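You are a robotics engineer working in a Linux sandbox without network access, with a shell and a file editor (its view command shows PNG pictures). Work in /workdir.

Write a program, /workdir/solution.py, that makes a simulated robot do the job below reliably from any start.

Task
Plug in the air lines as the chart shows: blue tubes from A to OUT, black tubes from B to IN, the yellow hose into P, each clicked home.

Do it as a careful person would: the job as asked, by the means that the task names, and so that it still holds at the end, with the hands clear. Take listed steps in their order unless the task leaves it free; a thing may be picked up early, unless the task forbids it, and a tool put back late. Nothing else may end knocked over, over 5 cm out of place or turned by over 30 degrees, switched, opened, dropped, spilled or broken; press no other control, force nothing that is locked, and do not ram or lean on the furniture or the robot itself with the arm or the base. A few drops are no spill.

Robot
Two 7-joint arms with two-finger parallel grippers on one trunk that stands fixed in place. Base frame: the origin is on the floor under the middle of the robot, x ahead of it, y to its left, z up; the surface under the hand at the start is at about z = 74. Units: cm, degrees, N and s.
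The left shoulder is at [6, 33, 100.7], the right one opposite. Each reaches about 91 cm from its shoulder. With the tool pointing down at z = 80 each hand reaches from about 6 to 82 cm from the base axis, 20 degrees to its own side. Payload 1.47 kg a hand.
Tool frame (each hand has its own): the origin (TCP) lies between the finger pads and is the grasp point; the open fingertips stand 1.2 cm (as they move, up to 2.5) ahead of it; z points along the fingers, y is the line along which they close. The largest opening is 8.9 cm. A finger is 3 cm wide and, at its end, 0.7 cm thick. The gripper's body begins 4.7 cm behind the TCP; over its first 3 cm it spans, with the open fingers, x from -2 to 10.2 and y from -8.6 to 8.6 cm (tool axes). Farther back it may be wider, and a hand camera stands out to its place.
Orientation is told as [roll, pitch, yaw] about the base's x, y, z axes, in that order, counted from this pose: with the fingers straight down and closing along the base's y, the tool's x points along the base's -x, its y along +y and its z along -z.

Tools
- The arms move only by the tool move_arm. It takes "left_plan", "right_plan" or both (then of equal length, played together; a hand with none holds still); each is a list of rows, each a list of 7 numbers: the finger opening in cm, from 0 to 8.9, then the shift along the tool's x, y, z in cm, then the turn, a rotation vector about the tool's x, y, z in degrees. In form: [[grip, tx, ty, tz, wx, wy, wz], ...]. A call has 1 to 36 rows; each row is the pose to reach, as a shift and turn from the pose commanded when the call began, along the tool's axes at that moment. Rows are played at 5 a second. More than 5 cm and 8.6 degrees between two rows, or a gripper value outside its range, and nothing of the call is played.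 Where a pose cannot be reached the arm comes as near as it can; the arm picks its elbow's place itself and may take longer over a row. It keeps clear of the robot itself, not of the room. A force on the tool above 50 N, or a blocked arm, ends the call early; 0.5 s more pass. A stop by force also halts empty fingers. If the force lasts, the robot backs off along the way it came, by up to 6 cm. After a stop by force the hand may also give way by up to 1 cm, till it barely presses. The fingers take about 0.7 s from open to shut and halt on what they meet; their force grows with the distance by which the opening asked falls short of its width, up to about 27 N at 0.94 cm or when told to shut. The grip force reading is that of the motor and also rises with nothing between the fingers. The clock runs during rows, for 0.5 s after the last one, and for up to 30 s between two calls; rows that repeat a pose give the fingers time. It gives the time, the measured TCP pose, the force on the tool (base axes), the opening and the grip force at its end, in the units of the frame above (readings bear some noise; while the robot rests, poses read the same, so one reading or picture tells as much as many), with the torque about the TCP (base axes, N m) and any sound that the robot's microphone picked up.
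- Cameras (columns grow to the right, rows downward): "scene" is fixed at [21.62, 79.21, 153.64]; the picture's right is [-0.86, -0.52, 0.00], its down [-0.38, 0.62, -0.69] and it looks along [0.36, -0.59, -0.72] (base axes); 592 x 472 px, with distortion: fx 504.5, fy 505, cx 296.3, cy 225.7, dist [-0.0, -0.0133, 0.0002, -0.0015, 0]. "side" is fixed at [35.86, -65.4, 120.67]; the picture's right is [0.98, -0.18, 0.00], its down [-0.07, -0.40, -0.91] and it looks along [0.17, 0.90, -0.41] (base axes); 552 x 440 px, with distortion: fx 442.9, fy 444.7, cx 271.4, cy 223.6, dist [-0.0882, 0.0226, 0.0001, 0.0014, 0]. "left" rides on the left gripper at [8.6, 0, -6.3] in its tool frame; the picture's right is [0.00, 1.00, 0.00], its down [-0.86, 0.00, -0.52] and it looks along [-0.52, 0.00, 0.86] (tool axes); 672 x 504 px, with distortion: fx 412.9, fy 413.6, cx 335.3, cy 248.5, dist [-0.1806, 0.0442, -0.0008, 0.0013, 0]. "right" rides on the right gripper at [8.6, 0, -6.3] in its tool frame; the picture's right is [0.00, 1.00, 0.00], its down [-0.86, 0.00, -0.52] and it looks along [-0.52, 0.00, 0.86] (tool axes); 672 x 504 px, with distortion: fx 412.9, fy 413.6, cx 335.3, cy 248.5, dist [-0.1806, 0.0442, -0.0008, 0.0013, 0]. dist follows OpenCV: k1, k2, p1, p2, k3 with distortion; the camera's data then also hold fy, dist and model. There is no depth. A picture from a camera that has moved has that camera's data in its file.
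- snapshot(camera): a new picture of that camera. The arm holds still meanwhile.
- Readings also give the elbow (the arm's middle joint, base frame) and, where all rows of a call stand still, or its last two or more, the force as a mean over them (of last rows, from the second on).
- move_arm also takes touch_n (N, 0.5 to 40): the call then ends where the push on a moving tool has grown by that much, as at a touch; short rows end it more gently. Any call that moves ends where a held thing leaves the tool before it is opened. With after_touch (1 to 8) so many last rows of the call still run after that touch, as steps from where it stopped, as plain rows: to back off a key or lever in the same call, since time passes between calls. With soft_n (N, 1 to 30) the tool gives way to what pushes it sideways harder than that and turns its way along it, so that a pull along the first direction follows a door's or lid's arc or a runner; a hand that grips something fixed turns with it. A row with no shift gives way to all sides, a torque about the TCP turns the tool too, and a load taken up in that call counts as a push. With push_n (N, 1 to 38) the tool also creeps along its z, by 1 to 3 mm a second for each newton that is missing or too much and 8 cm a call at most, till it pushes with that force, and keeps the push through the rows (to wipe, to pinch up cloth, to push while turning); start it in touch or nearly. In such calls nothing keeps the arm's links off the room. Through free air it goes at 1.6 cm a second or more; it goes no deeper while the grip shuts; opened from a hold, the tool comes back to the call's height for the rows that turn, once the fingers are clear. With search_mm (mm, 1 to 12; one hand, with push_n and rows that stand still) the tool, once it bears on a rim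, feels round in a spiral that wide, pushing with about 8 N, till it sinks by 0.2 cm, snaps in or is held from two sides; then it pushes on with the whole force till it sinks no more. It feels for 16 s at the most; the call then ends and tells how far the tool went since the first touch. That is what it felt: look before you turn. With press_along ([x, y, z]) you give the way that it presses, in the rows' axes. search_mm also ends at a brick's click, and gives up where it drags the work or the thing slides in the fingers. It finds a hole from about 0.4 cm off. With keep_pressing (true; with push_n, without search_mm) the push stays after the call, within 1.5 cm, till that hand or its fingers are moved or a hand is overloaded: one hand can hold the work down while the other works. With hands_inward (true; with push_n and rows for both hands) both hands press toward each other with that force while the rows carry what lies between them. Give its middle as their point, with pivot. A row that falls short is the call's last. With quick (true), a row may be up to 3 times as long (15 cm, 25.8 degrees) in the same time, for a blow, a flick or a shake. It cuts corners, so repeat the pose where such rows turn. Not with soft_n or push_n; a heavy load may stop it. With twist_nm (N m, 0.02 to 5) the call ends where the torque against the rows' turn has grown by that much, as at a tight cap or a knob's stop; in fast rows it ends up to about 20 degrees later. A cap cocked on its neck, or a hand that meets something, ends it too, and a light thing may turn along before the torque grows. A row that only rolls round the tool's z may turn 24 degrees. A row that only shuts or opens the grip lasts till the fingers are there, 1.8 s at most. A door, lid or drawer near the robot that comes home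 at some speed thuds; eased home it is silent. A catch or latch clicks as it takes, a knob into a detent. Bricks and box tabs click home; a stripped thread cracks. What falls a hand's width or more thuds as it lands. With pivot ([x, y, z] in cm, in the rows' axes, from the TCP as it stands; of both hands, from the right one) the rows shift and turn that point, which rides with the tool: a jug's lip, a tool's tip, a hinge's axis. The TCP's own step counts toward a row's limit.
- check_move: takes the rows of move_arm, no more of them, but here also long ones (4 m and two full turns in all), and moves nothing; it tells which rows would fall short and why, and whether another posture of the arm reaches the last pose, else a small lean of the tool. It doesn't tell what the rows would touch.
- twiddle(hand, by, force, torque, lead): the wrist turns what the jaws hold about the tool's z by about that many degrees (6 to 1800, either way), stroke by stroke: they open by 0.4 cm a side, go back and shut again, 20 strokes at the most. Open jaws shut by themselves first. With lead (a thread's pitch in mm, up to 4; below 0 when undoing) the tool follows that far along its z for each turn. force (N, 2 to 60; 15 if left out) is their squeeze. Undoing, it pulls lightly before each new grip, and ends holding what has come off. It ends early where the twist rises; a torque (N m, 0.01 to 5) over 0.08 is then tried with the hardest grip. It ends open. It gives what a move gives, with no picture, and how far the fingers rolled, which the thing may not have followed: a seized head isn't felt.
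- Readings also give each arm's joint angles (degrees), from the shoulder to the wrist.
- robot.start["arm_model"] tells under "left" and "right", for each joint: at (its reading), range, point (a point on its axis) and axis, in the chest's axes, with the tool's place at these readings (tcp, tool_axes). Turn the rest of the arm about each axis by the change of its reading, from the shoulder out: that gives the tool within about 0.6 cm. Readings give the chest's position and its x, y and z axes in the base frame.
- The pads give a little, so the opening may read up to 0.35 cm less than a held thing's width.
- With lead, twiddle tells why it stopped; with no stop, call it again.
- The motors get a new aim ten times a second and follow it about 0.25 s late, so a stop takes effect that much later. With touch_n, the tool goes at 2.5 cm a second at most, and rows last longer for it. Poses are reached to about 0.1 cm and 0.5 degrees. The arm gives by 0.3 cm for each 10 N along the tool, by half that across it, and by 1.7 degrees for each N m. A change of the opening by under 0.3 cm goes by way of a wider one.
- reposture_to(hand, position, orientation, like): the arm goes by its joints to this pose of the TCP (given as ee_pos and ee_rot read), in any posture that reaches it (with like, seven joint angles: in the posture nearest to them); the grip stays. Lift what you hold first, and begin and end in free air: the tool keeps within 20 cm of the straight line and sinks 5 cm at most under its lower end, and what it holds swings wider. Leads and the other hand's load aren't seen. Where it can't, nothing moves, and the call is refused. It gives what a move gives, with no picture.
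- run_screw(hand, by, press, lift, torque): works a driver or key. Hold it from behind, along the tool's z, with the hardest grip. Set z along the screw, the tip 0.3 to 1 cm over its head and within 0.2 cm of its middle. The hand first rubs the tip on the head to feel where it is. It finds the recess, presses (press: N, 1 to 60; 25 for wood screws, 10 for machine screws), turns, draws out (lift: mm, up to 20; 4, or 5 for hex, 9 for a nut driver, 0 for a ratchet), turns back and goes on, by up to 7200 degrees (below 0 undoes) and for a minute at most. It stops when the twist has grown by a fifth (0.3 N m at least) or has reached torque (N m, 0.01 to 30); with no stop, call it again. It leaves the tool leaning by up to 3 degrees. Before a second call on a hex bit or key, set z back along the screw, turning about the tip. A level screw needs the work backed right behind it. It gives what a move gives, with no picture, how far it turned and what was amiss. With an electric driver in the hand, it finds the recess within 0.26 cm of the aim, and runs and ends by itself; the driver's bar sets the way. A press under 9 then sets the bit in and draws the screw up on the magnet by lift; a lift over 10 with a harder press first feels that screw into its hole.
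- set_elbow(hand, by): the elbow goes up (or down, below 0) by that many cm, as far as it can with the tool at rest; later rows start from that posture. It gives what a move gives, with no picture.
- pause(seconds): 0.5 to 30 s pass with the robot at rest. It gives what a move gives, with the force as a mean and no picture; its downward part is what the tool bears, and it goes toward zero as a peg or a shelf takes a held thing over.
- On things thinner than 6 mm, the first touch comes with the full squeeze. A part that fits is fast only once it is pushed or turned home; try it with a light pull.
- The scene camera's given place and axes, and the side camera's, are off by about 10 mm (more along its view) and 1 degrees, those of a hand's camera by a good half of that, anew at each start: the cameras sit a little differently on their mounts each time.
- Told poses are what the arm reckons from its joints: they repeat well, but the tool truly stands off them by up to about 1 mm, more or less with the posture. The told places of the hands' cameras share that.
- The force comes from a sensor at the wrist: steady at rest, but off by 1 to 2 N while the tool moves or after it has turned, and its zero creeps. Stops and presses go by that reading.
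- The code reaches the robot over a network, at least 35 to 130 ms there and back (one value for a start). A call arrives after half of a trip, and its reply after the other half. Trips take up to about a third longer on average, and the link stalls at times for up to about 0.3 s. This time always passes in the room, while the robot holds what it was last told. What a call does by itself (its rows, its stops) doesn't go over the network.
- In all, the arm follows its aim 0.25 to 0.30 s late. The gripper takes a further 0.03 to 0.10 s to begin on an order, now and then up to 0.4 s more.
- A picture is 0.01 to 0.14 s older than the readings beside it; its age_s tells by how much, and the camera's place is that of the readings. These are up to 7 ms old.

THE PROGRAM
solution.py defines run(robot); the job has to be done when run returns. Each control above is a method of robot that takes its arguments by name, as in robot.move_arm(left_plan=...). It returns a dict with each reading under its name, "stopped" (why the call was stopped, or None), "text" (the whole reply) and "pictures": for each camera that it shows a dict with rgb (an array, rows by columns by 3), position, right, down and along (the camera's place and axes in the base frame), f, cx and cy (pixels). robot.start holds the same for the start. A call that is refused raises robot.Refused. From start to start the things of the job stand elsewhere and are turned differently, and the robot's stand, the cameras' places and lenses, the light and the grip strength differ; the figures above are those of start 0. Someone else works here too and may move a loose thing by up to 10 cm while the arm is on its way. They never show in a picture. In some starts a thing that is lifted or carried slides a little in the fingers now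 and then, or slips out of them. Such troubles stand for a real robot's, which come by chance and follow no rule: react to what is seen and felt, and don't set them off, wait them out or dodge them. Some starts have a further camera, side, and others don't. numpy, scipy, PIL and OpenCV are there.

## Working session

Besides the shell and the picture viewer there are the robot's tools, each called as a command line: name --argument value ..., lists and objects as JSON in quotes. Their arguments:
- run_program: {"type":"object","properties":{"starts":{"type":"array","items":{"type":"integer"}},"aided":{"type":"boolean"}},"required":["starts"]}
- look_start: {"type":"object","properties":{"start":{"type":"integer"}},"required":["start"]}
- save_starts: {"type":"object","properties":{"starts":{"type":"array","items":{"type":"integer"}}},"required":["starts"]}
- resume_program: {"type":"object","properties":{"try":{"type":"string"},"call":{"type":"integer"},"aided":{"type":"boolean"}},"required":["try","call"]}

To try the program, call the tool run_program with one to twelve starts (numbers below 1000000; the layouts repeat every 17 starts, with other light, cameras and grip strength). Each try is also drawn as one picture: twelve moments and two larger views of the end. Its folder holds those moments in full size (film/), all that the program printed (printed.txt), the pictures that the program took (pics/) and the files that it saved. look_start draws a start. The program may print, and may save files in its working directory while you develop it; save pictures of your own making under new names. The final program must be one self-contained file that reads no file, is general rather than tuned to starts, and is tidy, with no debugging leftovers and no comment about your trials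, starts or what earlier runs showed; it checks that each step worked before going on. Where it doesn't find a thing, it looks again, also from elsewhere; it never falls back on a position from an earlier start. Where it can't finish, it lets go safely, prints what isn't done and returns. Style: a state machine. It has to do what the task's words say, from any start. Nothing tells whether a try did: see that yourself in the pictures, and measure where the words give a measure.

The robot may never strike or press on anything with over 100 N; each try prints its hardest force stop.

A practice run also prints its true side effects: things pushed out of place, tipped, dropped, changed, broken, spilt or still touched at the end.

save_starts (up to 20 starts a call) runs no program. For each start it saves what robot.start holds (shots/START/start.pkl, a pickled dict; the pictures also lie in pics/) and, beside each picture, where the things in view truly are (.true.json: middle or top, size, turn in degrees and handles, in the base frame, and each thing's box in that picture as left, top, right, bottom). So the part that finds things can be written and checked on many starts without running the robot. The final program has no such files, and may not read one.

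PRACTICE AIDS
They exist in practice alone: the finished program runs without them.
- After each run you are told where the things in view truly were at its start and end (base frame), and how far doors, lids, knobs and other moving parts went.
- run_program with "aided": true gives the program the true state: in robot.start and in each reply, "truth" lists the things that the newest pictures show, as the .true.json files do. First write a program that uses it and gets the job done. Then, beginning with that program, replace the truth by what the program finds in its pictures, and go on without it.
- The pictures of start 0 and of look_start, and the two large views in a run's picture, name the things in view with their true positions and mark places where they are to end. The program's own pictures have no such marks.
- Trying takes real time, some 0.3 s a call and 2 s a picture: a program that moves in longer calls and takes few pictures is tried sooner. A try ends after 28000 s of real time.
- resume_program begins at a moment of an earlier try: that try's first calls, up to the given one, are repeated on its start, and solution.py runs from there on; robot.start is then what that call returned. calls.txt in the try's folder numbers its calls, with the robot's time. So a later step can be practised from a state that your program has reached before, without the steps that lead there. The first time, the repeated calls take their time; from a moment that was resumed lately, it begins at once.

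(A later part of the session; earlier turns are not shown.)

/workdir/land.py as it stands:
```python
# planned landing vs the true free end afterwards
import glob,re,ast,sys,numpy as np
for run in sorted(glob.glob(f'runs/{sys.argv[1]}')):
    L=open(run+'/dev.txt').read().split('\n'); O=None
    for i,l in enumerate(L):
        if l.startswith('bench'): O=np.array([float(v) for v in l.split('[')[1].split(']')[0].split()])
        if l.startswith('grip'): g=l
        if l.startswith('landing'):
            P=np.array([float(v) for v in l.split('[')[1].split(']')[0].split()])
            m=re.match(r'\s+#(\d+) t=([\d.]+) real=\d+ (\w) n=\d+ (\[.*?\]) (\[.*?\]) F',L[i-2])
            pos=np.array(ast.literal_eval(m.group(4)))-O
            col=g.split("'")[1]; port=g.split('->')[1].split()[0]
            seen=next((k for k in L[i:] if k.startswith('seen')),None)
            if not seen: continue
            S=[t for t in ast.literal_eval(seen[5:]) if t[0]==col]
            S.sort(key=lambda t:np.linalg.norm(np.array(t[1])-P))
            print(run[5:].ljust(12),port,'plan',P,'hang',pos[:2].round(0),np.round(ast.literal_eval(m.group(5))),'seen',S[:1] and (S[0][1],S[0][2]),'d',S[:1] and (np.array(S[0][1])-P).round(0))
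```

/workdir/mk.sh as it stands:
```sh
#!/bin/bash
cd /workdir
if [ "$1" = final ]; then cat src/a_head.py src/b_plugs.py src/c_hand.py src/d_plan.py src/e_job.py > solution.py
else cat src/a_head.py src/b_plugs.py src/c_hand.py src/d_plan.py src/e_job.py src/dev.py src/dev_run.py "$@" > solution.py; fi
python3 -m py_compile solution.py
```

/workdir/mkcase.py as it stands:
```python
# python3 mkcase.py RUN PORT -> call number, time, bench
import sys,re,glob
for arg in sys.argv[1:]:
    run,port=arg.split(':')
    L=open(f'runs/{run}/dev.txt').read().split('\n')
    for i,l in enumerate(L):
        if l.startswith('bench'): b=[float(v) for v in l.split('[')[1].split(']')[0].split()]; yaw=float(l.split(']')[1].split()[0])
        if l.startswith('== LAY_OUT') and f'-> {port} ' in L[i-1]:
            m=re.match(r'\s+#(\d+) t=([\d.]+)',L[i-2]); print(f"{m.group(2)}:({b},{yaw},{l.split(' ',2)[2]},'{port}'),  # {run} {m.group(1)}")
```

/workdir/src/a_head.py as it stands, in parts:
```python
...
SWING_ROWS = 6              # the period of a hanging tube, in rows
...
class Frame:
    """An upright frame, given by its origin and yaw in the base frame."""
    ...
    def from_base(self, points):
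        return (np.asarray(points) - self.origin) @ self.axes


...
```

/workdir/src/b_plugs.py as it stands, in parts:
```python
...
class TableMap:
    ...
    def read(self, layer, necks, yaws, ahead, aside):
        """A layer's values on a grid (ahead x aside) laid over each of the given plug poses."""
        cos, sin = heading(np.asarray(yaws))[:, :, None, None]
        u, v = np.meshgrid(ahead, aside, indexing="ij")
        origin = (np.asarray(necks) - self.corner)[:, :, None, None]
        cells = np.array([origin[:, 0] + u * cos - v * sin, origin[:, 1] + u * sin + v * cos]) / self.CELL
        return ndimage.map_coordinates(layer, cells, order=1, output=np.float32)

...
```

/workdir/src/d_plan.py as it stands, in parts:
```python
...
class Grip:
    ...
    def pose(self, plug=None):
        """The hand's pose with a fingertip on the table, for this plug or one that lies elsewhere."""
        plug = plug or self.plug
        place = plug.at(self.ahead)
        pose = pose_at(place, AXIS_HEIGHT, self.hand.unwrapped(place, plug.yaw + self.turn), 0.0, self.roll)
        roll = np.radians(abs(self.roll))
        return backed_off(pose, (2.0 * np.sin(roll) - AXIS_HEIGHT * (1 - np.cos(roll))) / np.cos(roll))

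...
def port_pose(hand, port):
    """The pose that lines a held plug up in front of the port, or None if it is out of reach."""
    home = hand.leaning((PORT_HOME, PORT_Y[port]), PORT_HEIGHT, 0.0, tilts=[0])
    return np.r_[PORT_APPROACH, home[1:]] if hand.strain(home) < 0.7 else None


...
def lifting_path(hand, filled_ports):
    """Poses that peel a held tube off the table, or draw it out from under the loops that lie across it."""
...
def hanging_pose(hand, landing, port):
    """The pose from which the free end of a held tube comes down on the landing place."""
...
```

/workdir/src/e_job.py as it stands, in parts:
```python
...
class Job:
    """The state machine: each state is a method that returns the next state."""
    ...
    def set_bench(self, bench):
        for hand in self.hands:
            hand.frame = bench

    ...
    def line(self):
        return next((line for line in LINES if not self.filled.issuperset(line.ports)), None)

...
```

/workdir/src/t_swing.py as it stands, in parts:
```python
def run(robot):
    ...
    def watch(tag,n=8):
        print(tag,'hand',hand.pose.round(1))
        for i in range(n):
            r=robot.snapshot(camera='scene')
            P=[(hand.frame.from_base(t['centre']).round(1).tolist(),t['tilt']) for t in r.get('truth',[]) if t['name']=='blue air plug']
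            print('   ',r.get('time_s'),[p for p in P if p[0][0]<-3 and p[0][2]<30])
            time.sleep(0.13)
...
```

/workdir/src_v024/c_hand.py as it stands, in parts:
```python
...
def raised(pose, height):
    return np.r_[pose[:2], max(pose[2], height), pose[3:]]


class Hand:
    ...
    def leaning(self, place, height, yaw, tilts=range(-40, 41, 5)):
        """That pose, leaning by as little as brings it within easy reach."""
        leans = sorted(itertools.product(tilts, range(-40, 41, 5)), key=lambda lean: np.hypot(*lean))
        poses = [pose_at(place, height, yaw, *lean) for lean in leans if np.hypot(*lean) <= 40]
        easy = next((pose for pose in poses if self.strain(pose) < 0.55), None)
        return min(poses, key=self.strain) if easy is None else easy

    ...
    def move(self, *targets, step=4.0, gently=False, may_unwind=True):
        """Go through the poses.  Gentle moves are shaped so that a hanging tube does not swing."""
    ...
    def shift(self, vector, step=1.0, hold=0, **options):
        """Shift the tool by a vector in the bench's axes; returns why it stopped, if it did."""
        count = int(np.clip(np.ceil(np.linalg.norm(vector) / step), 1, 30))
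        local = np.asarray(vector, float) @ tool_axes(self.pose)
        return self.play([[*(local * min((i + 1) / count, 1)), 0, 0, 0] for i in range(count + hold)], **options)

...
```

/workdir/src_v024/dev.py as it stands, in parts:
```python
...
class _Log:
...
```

```bash
cd /workdir && python3 land.py '031*' | sort -k2,2 | sed 's/hang.*\] seen/seen/' | cut -c1-110; python3 - <<'EOF'
import glob,re
for run in sorted(glob.glob('/workdir/runs/031*')):
    L=open(run+'/dev.txt').read().split('\n')
    print(run[-8:])
    for i,l in enumerate(L):
        if l.startswith('grip') and L[i+1].startswith('== PICK') and '-> (' in l and 'yellow' not in l: print('    ',re.sub(r'strain.*->','->',l[5:]).split('depth')[0])
EOF
```

```text
031_start102 1A plan [-21.5  35.3] seen ([-24.6, 33.3], 84) d [-3. -2.]
031_start103 1A plan [-24.1  33.7] seen ([-21.8, 32.9], 74) d [ 2. -1.]
031_start104 1A plan [-21.5  35.3] seen ([-21.0, 32.4], 72) d [ 0. -3.]
031_start105 1A plan [-24.1  33.7] seen ([-30.2, 31.1], 99) d [-6. -3.]
031_start107 1A plan [-16.3  31.3] seen ([-17.7, 31.1], 63) d [-1. -0.]
031_start109 1A plan [-16.3  31.3] seen ([-20.1, 34.0], 68) d [-4.  3.]
031_start111 1A plan [-11.5  33. ] seen ([-3.4, 32.1], 27) d [ 8. -1.]
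031_start112 1A plan [-24.6  29.5] seen ([-22.2, 32.2], 76) d [2. 3.]
031_start113 1A plan [-13.9  32.3] seen ([-13.7, 30.8], 50) d [ 0. -1.]
031_start114 1A plan [-24.1  33.7] seen ([-26.0, 34.0], 90) d [-2.  0.]
031_start115 1A plan [-24.1  33.7] seen ([-23.7, 32.4], 82) d [ 0. -1.]
031_start116 1A plan [-18.8  36.7] seen ([-17.8, 32.7], 68) d [ 1. -4.]
031_start102 1B plan [-24.6  34.3] seen ([-27.9, 36.3], 90) d [-3.  2.]
031_start103 1B plan [-22.4  36. ] seen ([-34.0, 35.1], 122) d [-12.  -1.]
031_start104 1B plan [-21.5  40.1] seen ([-21.5, 37.3], 70) d [ 0. -3.]
031_start107 1B plan [-16.   42.7] seen ([-15.8, 37.7], 56) d [ 0. -5.]
031_start109 1B plan [-21.5  40.1] seen ([-21.2, 37.2], 72) d [ 0. -3.]
031_start111 1B plan [-22.4  36. ] seen [] d []
031_start112 1B plan [-24.5  30.3] seen [] d []
031_start113 1B plan [-13.9  37.1] seen [] d []
031_start114 1B plan [-24.1  38.5] seen ([-26.2, 36.3], 86) d [-2. -2.]
031_start115 1B plan [-22.4  36. ] seen ([-23.3, 39.0], 81) d [-1.  3.]
031_start116 1B plan [-21.5  40.1] seen ([-21.7, 39.3], 80) d [-0. -1.]
031_start102 2A plan [-21.5 -40.1] seen ([-25.0, -38.8], -86) d [-4.  1.]
031_start103 2A plan [-21.5 -40.1] seen ([-22.5, -38.4], -80) d [-1.  2.]
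031_start104 2A plan [-21.5 -40.1] seen ([-22.5, -38.2], -80) d [-1.  2.]
031_start105 2A plan [-21.5 -40.1] seen ([-23.3, -33.5], -74) d [-2.  7.]
031_start107 2A plan [-21.5 -40.1] seen ([-21.1, -38.2], -74) d [0. 2.]
031_start109 2A plan [-21.5 -40.1] seen ([-25.1, -38.9], -86) d [-4.  1.]
031_start111 2A plan [-21.5 -40.1] seen ([-23.3, -38.9], -78) d [-2.  1.]
031_start112 2A plan [-21.5 -40.1] seen ([-25.1, -38.0], -87) d [-4.  2.]
031_start113 2A plan [-22.4 -36. ] seen ([-29.1, -36.7], -94) d [-7. -1.]
031_start114 2A plan [-21.5 -40.1] seen ([-21.8, -38.3], -76) d [-0.  2.]
031_start115 2A plan [-22.4 -36. ] seen ([-15.3, -38.3], -57) d [ 7. -2.]
031_start116 2A plan [-21.5 -40.1] seen ([-23.7, -37.8], -82) d [-2.  2.]
031_start102 2B plan [-21.5 -35.3] seen ([-22.6, -33.5], -75) d [-1.  2.]
031_start103 2B plan [-21.5 -35.3] seen ([-21.7, -30.4], -68) d [-0.  5.]
031_start104 2B plan [-21.5 -35.3] seen ([-24.5, -33.5], -84) d [-3.  2.]
031_start107 2B plan [-21.5 -35.3] seen ([-25.2, -32.5], -84) d [-4.  3.]
031_start109 2B plan [-21.5 -35.3] seen ([-23.6, -33.4], -80) d [-2.  2.]
031_start111 2B plan [-21.5 -35.3] seen ([-25.3, -33.3], -87) d [-4.  2.]
031_start112 2B plan [-21.5 -35.3] seen ([-24.2, -32.7], -81) d [-3.  3.]
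031_start113 2B plan [-22.4 -31.2] seen ([-23.8, -30.0], -74) d [-1.  1.]
031_start114 2B plan [-21.5 -35.3] seen ([-22.1, -31.8], -76) d [-1.  3.]
031_start115 2B plan [-22.4 -31.2] seen ([-23.1, -34.6], -82) d [-1. -3.]
031_start116 2B plan [-21.5 -35.3] seen ([-22.6, -31.9], -72) d [-1.  3.]
start102
     left ('black', [-5.8, 34.8], 87, 0.84) 1.05 0 -8 room 0.92 -> ('black', [-6.5, 42.0], 90, 0.84) 
start103
     left ('black', [-4.9, 29.4], 92, 0.86) 1.05 0 0 room 1.14 -> ('black', [-6.5, 46.4], 90, 0.86) 
     left ('black', [-7.9, 36.8], 82, 0.75) -2.4 0 0 room 0.82 -> ('black', [-11.1, 40.4], 90, 0.75) 
start104
     left ('black', [-10.6, 32.7], 98, 0.76) 1.05 0 0 room 0.4 -> ('black', [-13.4, 40.4], 90, 0.76) 
     left ('blue', [-11.9, 23.9], 87, 0.83) 1.05 0 0 room 0.17 -> ('blue', [-16.4, 23.9], 87, 0.83) 
start105
     left ('black', [-4.9, 36.7], 94, 0.73) 1.05 0 -16 room 1.1 -> ('black', [-6.5, 40.4], 90, 0.73) 
start107
     left ('black', [-8.4, 33.0], 90, 0.77) 1.05 0 0 room 1.1 -> ('black', [-8.4, 42.0], 90, 0.77) 
     left ('blue', [-3.7, 29.4], 90, 0.86) 1.05 0 -16 room 1.1 -> ('blue', [-3.5, 39.9], 90, 0.86) 
     right ('black', [-25.2, -32.5], -84, 0.86) 1.05 0 0 room 0.2 -> ('black', [-22.2, -35.5], -84, 0.86) 
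     right ('black', [-25.1, -32.7], -84, 0.83) 1.05 0 0 room 0.3 -> ('black', [-22.1, -35.7], -84, 0.83) 
start109
     left ('black', [-12.9, 32.7], 96, 0.73) 1.05 0 0 room 1.07 -> ('black', [-12.7, 42.0], 90, 0.73) 
start111
     left ('black', [-16.5, 21.7], 90, 0.76) 1.05 0 0 room 1.15 -> ('black', [-16.5, 42.0], 90, 0.76) 
     left ('black', [-2.6, 28.5], 86, 0.77) 1.05 0 -16 room 1.12 -> ('black', [-8.0, 42.0], 90, 0.77) 
start112
     left ('black', [-18.0, 28.9], 98, 0.69) 1.05 0 0 room 1.15 -> ('black', [-17.7, 42.0], 90, 0.69) 
     left ('blue', [-5.0, 23.3], 86, 0.8) 1.05 0 -8 room 0.01 -> ('blue', [-10.8, 23.3], 86, 0.8) 
start113
     left ('black', [-18.6, 23.0], 87, 0.72) 1.05 0 0 room 1.06 -> ('black', [-18.7, 42.0], 90, 0.72) 
     left ('black', [-6.1, 28.3], 93, 0.84) 1.05 0 0 room 0.03 -> ('black', [-3.5, 42.0], 90, 0.84) 
     right ('blue', [-29.1, -36.7], -94, 0.93) -2.4 0 0 room 0.95 -> ('blue', [-24.6, -35.2], -94, 0.93) 
     left ('black', [-17.3, 37.1], 63, 0.73) 1.05 0 0 room 0.49 -> ('black', [-20.3, 40.1], 63, 0.73) 
start114
     left ('black', [-9.1, 35.4], 86, 0.77) 1.05 0 0 room 1.12 -> ('black', [-7.7, 42.0], 90, 0.77) 
     left ('black', [-14.2, 36.6], 87, 0.74) 1.05 0 0 room 1.07 -> ('black', [-14.3, 42.0], 90, 0.74) 
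     left ('black', [-8.6, 27.7], 84, 0.81) 1.05 0 0 room 0.93 -> ('black', [-8.8, 42.0], 90, 0.81) 
start115
     left ('black', [-17.2, 19.7], 80, 0.79) 1.05 0 0 room 1.14 -> ('black', [-11.6, 45.0], 90, 0.79) 
     left ('blue', [-11.9, 34.5], 90, 0.89) 1.05 0 0 room 0.25 -> ('blue', [-7.4, 34.5], 90, 0.89) 
start116
     left ('black', [-12.1, 35.2], 102, 0.71) 1.05 0 0 room 1.0 -> ('black', [-11.7, 42.0], 90, 0.71) 
     left ('black', [-3.5, 20.5], 93, 0.68) 1.05 0 -16 room 0.96 -> ('black', [-6.5, 42.0], 90, 0.68) 
```

```bash
cd /workdir && python3 mkcase.py 031_start103:1B 031_start105:1A 031_start113:2A 031_start115:2A 031_start111:1A | tee /tmp/cases.txt; python3 sh.py 031_start103 245 275 -m | grep -A12 'LAY_OUT' | cut -c1-200
cat > src/t_land.py <<EOF

CASES={
$(cat /tmp/cases.txt)
}
LAND={0:(-22.4,36.0),1:(-24.1,33.7),2:(-22.4,-36.0),3:(-22.4,-36.0),4:(-11.5,33.0)}
EOF
cat >> src/t_land.py <<'EOF'
def run(robot):
    import time
    log=_Log(robot); job=Job(log)
    key=min(CASES,key=lambda t:abs(t-robot.start['time_s']))
    o,yaw,filled,port=CASES[key]; landing=np.array(LAND[list(CASES).index(key)])
    job.set_bench(Frame(o,yaw)); hand=job.hand=job.left; hand.opening=0.0; hand.carrying=True
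    job.filled=set(filled); colour=job.line.colour
    def look(tag):
        r=robot.snapshot(camera='scene')
        P=[(hand.frame.from_base(t['centre']).round(1).tolist(),int((t['yaw']+270)%360-180),t['tilt']) for t in r.get('truth',[]) if t['name']==colour+' air plug']
        print(tag,hand.pose.round(0).tolist(),[p for p in P if p[0][0]<-7 and p[0][2]<20])
    hand.move(*lifting_path(hand, job.filled), step=3.0, gently=True)
    goal=port_pose(hand,port)
    above=hanging_pose(hand,landing,port)
    hand.move(above,step=3.0,gently=True)
    hand.shift([0, 0, 0], hold=2 * SWING_ROWS)
    for i in range(5): look('hang'); time.sleep(0.2)
    poses=[hand.leaning(above[:2] + share * (goal[:2] - above[:2]), height, above[3] * (1 - share)) for share, height in ((0.0, 43.0), (0.4, 38.0), (0.8, 30.0), (1.0, 21.0))]+[raised(goal, 10.0) - [1.5, 0, 0, 0, 0, 0]]
    for k in range(2):
        hand.move(*poses, step=2.2, gently=True); look('whole')
        hand.move(goal - [0.5, 0, 0, 0, 0, 0], step=1.5); look('port')
        hand.move(*poses[::-1],above,step=3.0,gently=True); hand.shift([0, 0, 0], hold=2 * SWING_ROWS); look('hang')
    for p in poses:
        hand.move(p,step=2.2,gently=True); look('step')
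EOF
./mk.sh src/t_land.py
```

```text
476.6:([54.95, 25.05, 74.09],-0.06,['1A', '2A', '2B', 'lifter IN', 'lifter OUT', 'pusher OUT'],'1B'),  # 031_start103 239
233.3:([59.98, 24.94, 74.04],-0.14,['2A', 'lifter OUT'],'1A'),  # 031_start105 115
166.1:([65.06, 4.96, 74.07],-0.04,[],'2A'),  # 031_start113 89
135.2:([65.06, 5.05, 74.05],0.06,[],'2A'),  # 031_start115 71
227.2:([55.05, 24.96, 74.01],-0.01,['2A', 'lifter OUT'],'1A'),  # 031_start111 117
```

resume_program --try "031_start103" --call 239 --aided true

```text
start 103: the program ran to its end; ended at 550 s after 34 calls; force stops 0; side effects: air black tube0a is still touched; picture: runs/032_start103/film.png
truly, at the start (base frame, cm): blue air tube middle [30.3, 30.1, 74.4]; blue air plug middle [32.8, 7.9, 74.7], turned -174.0 degrees; blue air plug middle [27.8, 52.3, 74.7], turned 6.0 degrees; black air tube middle [46.2, 39.7, 74.7]; black air plug middle [43.6, 17.7, 74.7], turned 168.0 degrees; black air plug middle [47.2, 61.8, 74.7], turned -5.0 degrees; blue air tube middle [46.8, 36.4, 74.7]; blue air plug middle [53.7, 15.5, 74.7], turned -156.0 degrees; blue air plug middle [40.5, 57.8, 74.7], turned 21.0 degrees; black air tube middle [50.4, 31.9, 74.4]; black air plug middle [50.1, 9.6, 74.7], turned -179.0 degrees; black air plug middle [50.2, 54.2, 74.7], turned 2.0 degrees; yellow air hose middle [41.5, -10.6, 74.8]; yellow air plug middle [51.5, -1.8, 74.8], turned -97.0 degrees; air line chart middle [77.4, 23.9, 91.6], turned -91.0 degrees
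truly, at the end (base frame, cm): blue air tube middle [42.4, 10.5, 77.3]; blue air plug middle [53.8, 4.0, 79.8], turned -90.0 degrees; blue air plug middle [53.9, 15.2, 79.8], turned -90.0 degrees; black air tube middle [35.6, 44.1, 77.9]; black air plug middle [50.4, 34.8, 84.0], turned 90.0 degrees; black air plug middle [31.7, 63.8, 74.7], turned 176.0 degrees; blue air tube middle [44.2, 43.9, 77.9]; blue air plug middle [53.9, 58.0, 79.8], turned -91.0 degrees; blue air plug middle [53.8, 30.0, 79.8], turned -90.0 degrees; black air tube middle [44.3, 5.5, 78.6]; black air plug middle [53.8, -8.0, 79.8], turned -90.0 degrees; black air plug middle [53.9, 20.0, 79.8], turned -90.0 degrees; yellow air hose middle [35.7, -17.8, 74.8]; yellow air plug middle [29.2, -1.9, 74.8], turned -27.0 degrees; air line chart middle [77.4, 23.9, 91.6], turned -91.0 degrees; white bottle middle [51.7, -75.5, 85.0], turned -61.0 degrees
hang [-15.0, 42.0, 49.0, 31.0, 25.0, -30.0] [([-24.7, 38.3, 8.8], 32, 9)]
hang [-15.0, 42.0, 49.0, 31.0, 25.0, -30.0] [([-23.3, 38.9, 8.6], 32, 7)]
hang [-15.0, 42.0, 49.0, 31.0, 25.0, -30.0] [([-19.4, 34.6, 8.6], 37, 3)]
hang [-15.0, 42.0, 49.0, 31.0, 25.0, -30.0] [([-18.0, 31.4, 9.1], 41, 9)]
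hang [-15.0, 42.0, 49.0, 31.0, 25.0, -30.0] [([-20.5, 33.1, 8.8], 39, 6)]
whole [-5.0, 10.0, 10.0, -0.0, -0.0, -0.0] [([-24.0, 37.7, 0.8], -105, 95)]
port [-5.0, 10.0, 6.0, 0.0, 0.0, 0.0] [([-24.2, 38.6, 0.8], -98, 93)]
hang [-15.0, 42.0, 49.0, 32.0, 25.0, -30.0] [([-19.5, 34.3, 8.6], 38, 4)]
whole [-5.0, 10.0, 10.0, -0.0, -0.0, 0.0] [([-24.8, 37.0, 0.8], -104, 95)]
port [-4.0, 10.0, 6.0, 0.0, -0.0, 0.0] [([-25.6, 38.8, 0.7], -93, 93)]
hang [-15.0, 42.0, 49.0, 31.0, 25.0, -30.0] [([-23.9, 37.3, 8.6], 33, 7)]
step [-15.0, 42.0, 43.0, 32.0, 25.0, -30.0] [([-23.4, 36.8, 2.6], 33, 6)]
step [-11.0, 29.0, 38.0, 19.0, 15.0, 30.0] [([-20.9, 33.3, 2.2], 53, 28)]
step [-6.0, 16.0, 30.0, 6.0, -0.0, 0.0] [([-20.0, 31.6, 1.0], 50, 72)]
step [-4.0, 10.0, 21.0, -0.0, 0.0, 0.0] [([-20.2, 31.4, 0.6], 81, 90)]
step [-5.0, 10.0, 10.0, -0.0, 0.0, 0.0] [([-23.3, 38.7, 0.6], -94, 90)]
```

resume_program --try "031_start115" --call 71 --aided true

```text
start 115: the program ran to its end; ended at 197 s after 32 calls; force stops 0; side effects: air blue tube0b is still touched; picture: runs/033_start115/film.png
truly, at the start (base frame, cm): blue air tube middle [43.4, 21.8, 74.4]; blue air plug middle [38.9, -0.1, 74.7], turned 168.0 degrees; blue air plug middle [48.0, 43.6, 74.7], turned -12.0 degrees; black air tube middle [44.2, 2.8, 74.4]; black air plug middle [40.3, -19.3, 74.7], turned 170.0 degrees; black air plug middle [47.8, 24.8, 74.7], turned -10.0 degrees; blue air tube middle [53.4, 17.0, 74.4]; blue air plug middle [53.3, -5.3, 74.7], turned -180.0 degrees; blue air plug middle [53.1, 39.4, 74.7], turned 0.0 degrees; black air tube middle [61.2, 23.7, 74.4]; black air plug middle [59.1, 1.4, 74.7], turned 174.0 degrees; black air plug middle [63.4, 45.9, 74.7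], turned -6.0 degrees; yellow air hose middle [50.6, -32.6, 74.8]; yellow air plug middle [59.6, -22.8, 74.8], turned -83.0 degrees
truly, at the end (base frame, cm): blue air tube middle [44.2, -12.8, 77.7]; blue air plug middle [38.3, -31.9, 74.7], turned -176.0 degrees; blue air plug middle [60.2, -4.8, 84.0], turned -90.0 degrees; black air tube middle [50.7, 28.0, 74.4]; black air plug middle [46.2, 6.1, 74.7], turned 167.0 degrees; black air plug middle [53.4, 50.1, 74.7], turned -3.0 degrees; blue air tube middle [53.4, 17.0, 74.4]; blue air plug middle [53.3, -5.3, 74.7], turned -180.0 degrees; blue air plug middle [53.1, 39.4, 74.7], turned 0.0 degrees; black air tube middle [61.2, 23.7, 74.4]; black air plug middle [59.1, 1.4, 74.7], turned 174.0 degrees; black air plug middle [63.4, 45.9, 74.7], turned -6.0 degrees; yellow air hose middle [45.4, -34.3, 74.8]; yellow air plug middle [36.9, -15.3, 74.8], turned -8.0 degrees; air line chart middle [88.1, 3.2, 91.6], turned -90.0 degrees
hang [-16.0, -28.0, 49.0, 55.0, -0.0, -40.0] [([-22.7, -35.6, 9.9], -147, 1), ([-11.8, -10.3, 0.7], -90, 90), ([-11.9, 34.4, 0.7], 90, 90)]
hang [-16.0, -28.0, 49.0, 55.0, -0.0, -40.0] [([-20.7, -39.9, 10.2], -142, 8), ([-11.8, -10.3, 0.7], -90, 90), ([-11.9, 34.4, 0.7], 90, 90)]
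hang [-16.0, -28.0, 49.0, 55.0, -0.0, -40.0] [([-20.8, -38.3, 10.0], -142, 5), ([-11.8, -10.3, 0.7], -90, 90), ([-11.9, 34.4, 0.7], 90, 90)]
hang [-16.0, -28.0, 49.0, 55.0, -0.0, -40.0] [([-22.6, -34.0, 9.8], -147, 3), ([-11.8, -10.3, 0.7], -90, 90), ([-11.9, 34.4, 0.7], 90, 90)]
hang [-16.0, -28.0, 49.0, 55.0, -0.0, -40.0] [([-23.3, -34.0, 9.8], -149, 3), ([-11.8, -10.3, 0.7], -90, 90), ([-11.9, 34.4, 0.7], 90, 90)]
whole [-6.0, -10.0, 10.0, 0.0, 0.0, 0.0] [([-28.4, -36.5, 0.8], -93, 91), ([-11.8, -10.3, 0.7], -90, 90), ([-11.9, 34.4, 0.7], 90, 90)]
port [-4.0, -10.0, 6.0, -0.0, -0.0, -0.0] [([-28.4, -36.8, 0.7], -91, 90), ([-11.8, -10.3, 0.7], -90, 90), ([-11.9, 34.4, 0.7], 90, 90)]
hang [-16.0, -28.0, 49.0, 55.0, -0.0, -40.0] [([-20.6, -36.2, 9.8], -144, 4), ([-11.8, -10.3, 0.7], -90, 90), ([-11.9, 34.4, 0.7], 90, 90)]
whole [-6.0, -10.0, 10.0, 0.0, -0.0, 0.0] [([-27.6, -37.5, 0.7], -94, 90), ([-11.8, -10.3, 0.7], -90, 90), ([-11.9, 34.4, 0.7], 90, 90)]
port [-4.0, -10.0, 6.0, 0.0, -0.0, 0.0] [([-27.4, -37.7, 0.7], -91, 90), ([-11.8, -10.3, 0.7], -90, 90), ([-11.9, 34.4, 0.7], 90, 90)]
hang [-16.0, -28.0, 49.0, 55.0, -0.0, -40.0] [([-20.8, -35.9, 10.0], -145, 4), ([-11.8, -10.3, 0.7], -90, 90), ([-11.9, 34.4, 0.7], 90, 90)]
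step [-16.0, -28.0, 43.0, 55.0, -15.0, -30.0] [([-23.2, -36.2, 5.2], -145, 3), ([-11.8, -10.3, 0.7], -90, 90), ([-11.9, 34.4, 0.7], 90, 90)]
step [-11.0, -21.0, 38.0, 33.0, 0.0, -25.0] [([-23.6, -33.2, 2.4], -148, 15), ([-11.8, -10.3, 0.7], -90, 90), ([-11.9, 34.4, 0.7], 90, 90)]
step [-6.0, -13.0, 30.0, 11.0, 5.0, -10.0] [([-23.6, -31.2, 1.0], -118, 73), ([-11.8, -10.3, 0.7], -90, 90), ([-11.9, 34.4, 0.7], 90, 90)]
step [-4.0, -10.0, 21.0, -0.0, 0.0, -5.0] [([-23.5, -31.0, 0.7], -83, 90), ([-11.8, -10.3, 0.7], -90, 90), ([-11.9, 34.4, 0.7], 90, 90)]
step [-6.0, -10.0, 10.0, 0.0, -0.0, 0.0] [([-26.8, -36.9, 0.7], -86, 90), ([-11.8, -10.3, 0.7], -90, 90), ([-11.9, 34.4, 0.7], 90, 90)]
```

```bash
cd /workdir && python3 sh.py 031_start103 232 252 -m | cut -c1-200
```

```text
  #232 t=466.8 l n=0 [38.12, 60.62, 106.93] [0.0, -0.2, 89.8] F [0.1, -0.2, -0.2] w 8.88 0.1 q [-39, -11, -2, 112, 0, 79, -130]
seen [('yellow', [-25.9, -26.8], 63, 0.72), ('black', [-30.0, 24.0], 111, 0.64), ('black', [-3.3, -9.9], -32, 0.32)]
== CHOOSE  # 233
grip left ('black', [-30.0, 24.0], 111, 0.64) 1.05 0.0 0.0 room 1.15 strain 0.0 -> 1B depth -0.03
== PICK  # 233
  #234 t=470.4 l n=8 [25.23, 48.22, 89.06] [0.0, 0.2, 111.1] F [0.3, 0.1, -0.7] w 2.77 0.0 q [-41, -43, 2, 166, 2, 57, -109]
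  #236 t=471.9 l n=4 [25.33, 48.17, 79.12] [0.1, 0.0, 110.6] F [0.2, -0.6, -0.9] w 2.77 0.0 q [-41, -23, 3, 173, 2, 30, -109]
  #237 t=473.1 l n=3 [25.24, 48.21, 77.64] [0.0, 0.0, 111.1] F [0.2, -0.3, -0.2] w 2.77 0.1 q [-41, -19, 3, 174, 2, 25, -109]
  #238 t=475.0 l n=7 [25.26, 48.22, 76.52] [0.0, 0.0, 111.1] F [0.3, 0.6, 0.3] w 2.77 0.0 q [-41, -15, 3, 174, 2, 21, -109] the force on the tool changed by as much as was asked{'stopped in row 7 (lef
  #239 t=476.6 l n=3 [25.26, 48.22, 76.56] [0.0, 0.0, 111.1] F [-0.27, 0.36, 0.99] w 1.37 27.9 q [-41, -15, 3, 174, 2, 21, -109]
grip left ('black', [-30.0, 24.0], 111, 0.64) 1.05 0.0 0.0 room 1.15 strain 0.0 -> 1B depth -0.03
== LAY_OUT  # 239
  #240 t=484.5 l n=24 [34.49, 60.11, 124.83] [0.0, -0.1, 111.1] F [0.6, -0.1, -0.5] w 1.37 27.8 q [-41, -6, -2, 76, 0, 110, -112]
  #241 t=489.2 l n=18 [39.1, 67.71, 124.43] [-32.5, -21.4, 45.0] F [-2.7, 1.8, 3.3] w 1.4 28.4 q [35, -37, -64, 90, -6, 80, -174]
  #242 t=492.4 l n=13 [39.09, 67.73, 124.43] [-32.5, -21.5, 44.5] F [-2.89, 1.75, 3.37] w 1.37 28.0 q [35, -37, -65, 89, -6, 80, -175]
  #243 t=500.0 l n=35 [50.1, 34.88, 89.6] [-0.1, 0.0, 0.1] F [-2.9, 3.5, 2.8] w 1.4 28.1 q [87, -8, -88, 129, -11, 51, -174]
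  #244 t=502.0 l n=7 [49.48, 34.88, 85.77] [-0.1, 0.0, 0.1] F [-2.4, 3.7, 3.2] w 1.4 27.9 q [97, -19, -98, 132, -26, 48, -163]
landing [-22.4  36. ]
== INSERT  # 245
  #246 t=503.3 l n=3 [50.43, 34.85, 81.6] [0.4, 0.0, 0.0] F [-2.6, 3.5, 3.0] w 1.37 27.9 q [110, -25, -112, 131, -35, 44, -157]
  #247 t=504.5 l n=3 [51.01, 34.87, 81.62] [-0.1, 0.1, -0.5] F [-2.42, 3.79, 3.03] w 1.37 27.6 q [111, -26, -113, 130, -35, 45, -157]
  #248 t=508.7 l n=3 [53.27, 34.81, 81.63] [-0.6, 3.9, -0.4] F [-11.17, 2.99, 5.09] w 1.37 27.7 q [118, -33, -117, 121, -36, 53, -157] it sank and bears again, or is held from two sides{'the left tool
  #249 t=509.9 l n=3 [53.25, 34.81, 81.62] [-0.6, 3.6, -0.4] F [5.01, 3.21, -0.4] w 1.37 28.2 q [118, -32, -117, 121, -36, 53, -157]
  #250 t=510.7 l n=1 [53.25, 34.82, 81.62] [-0.6, 3.7, -0.4] F [-2.6, 2.9, 3.8] w 1.37 28.5 q [118, -33, -117, 121, -36, 53, -157]
  #251 t=512.1 l n=3 [53.25, 34.82, 81.63] [-0.6, 3.7, -0.4] F [-2.44, 3.4, 3.43] w 2.83 0.1 q [118, -33, -117, 121, -36, 53, -157]
  #252 t=513.9 l n=6 [48.93, 34.97, 92.56] [-0.6, 3.6, -0.4] F [-2.7, 3.9, 3.7] w 2.88 0.1 q [87, -27, -82, 124, -28, 66, -161]
== SURVEY  # 252
```

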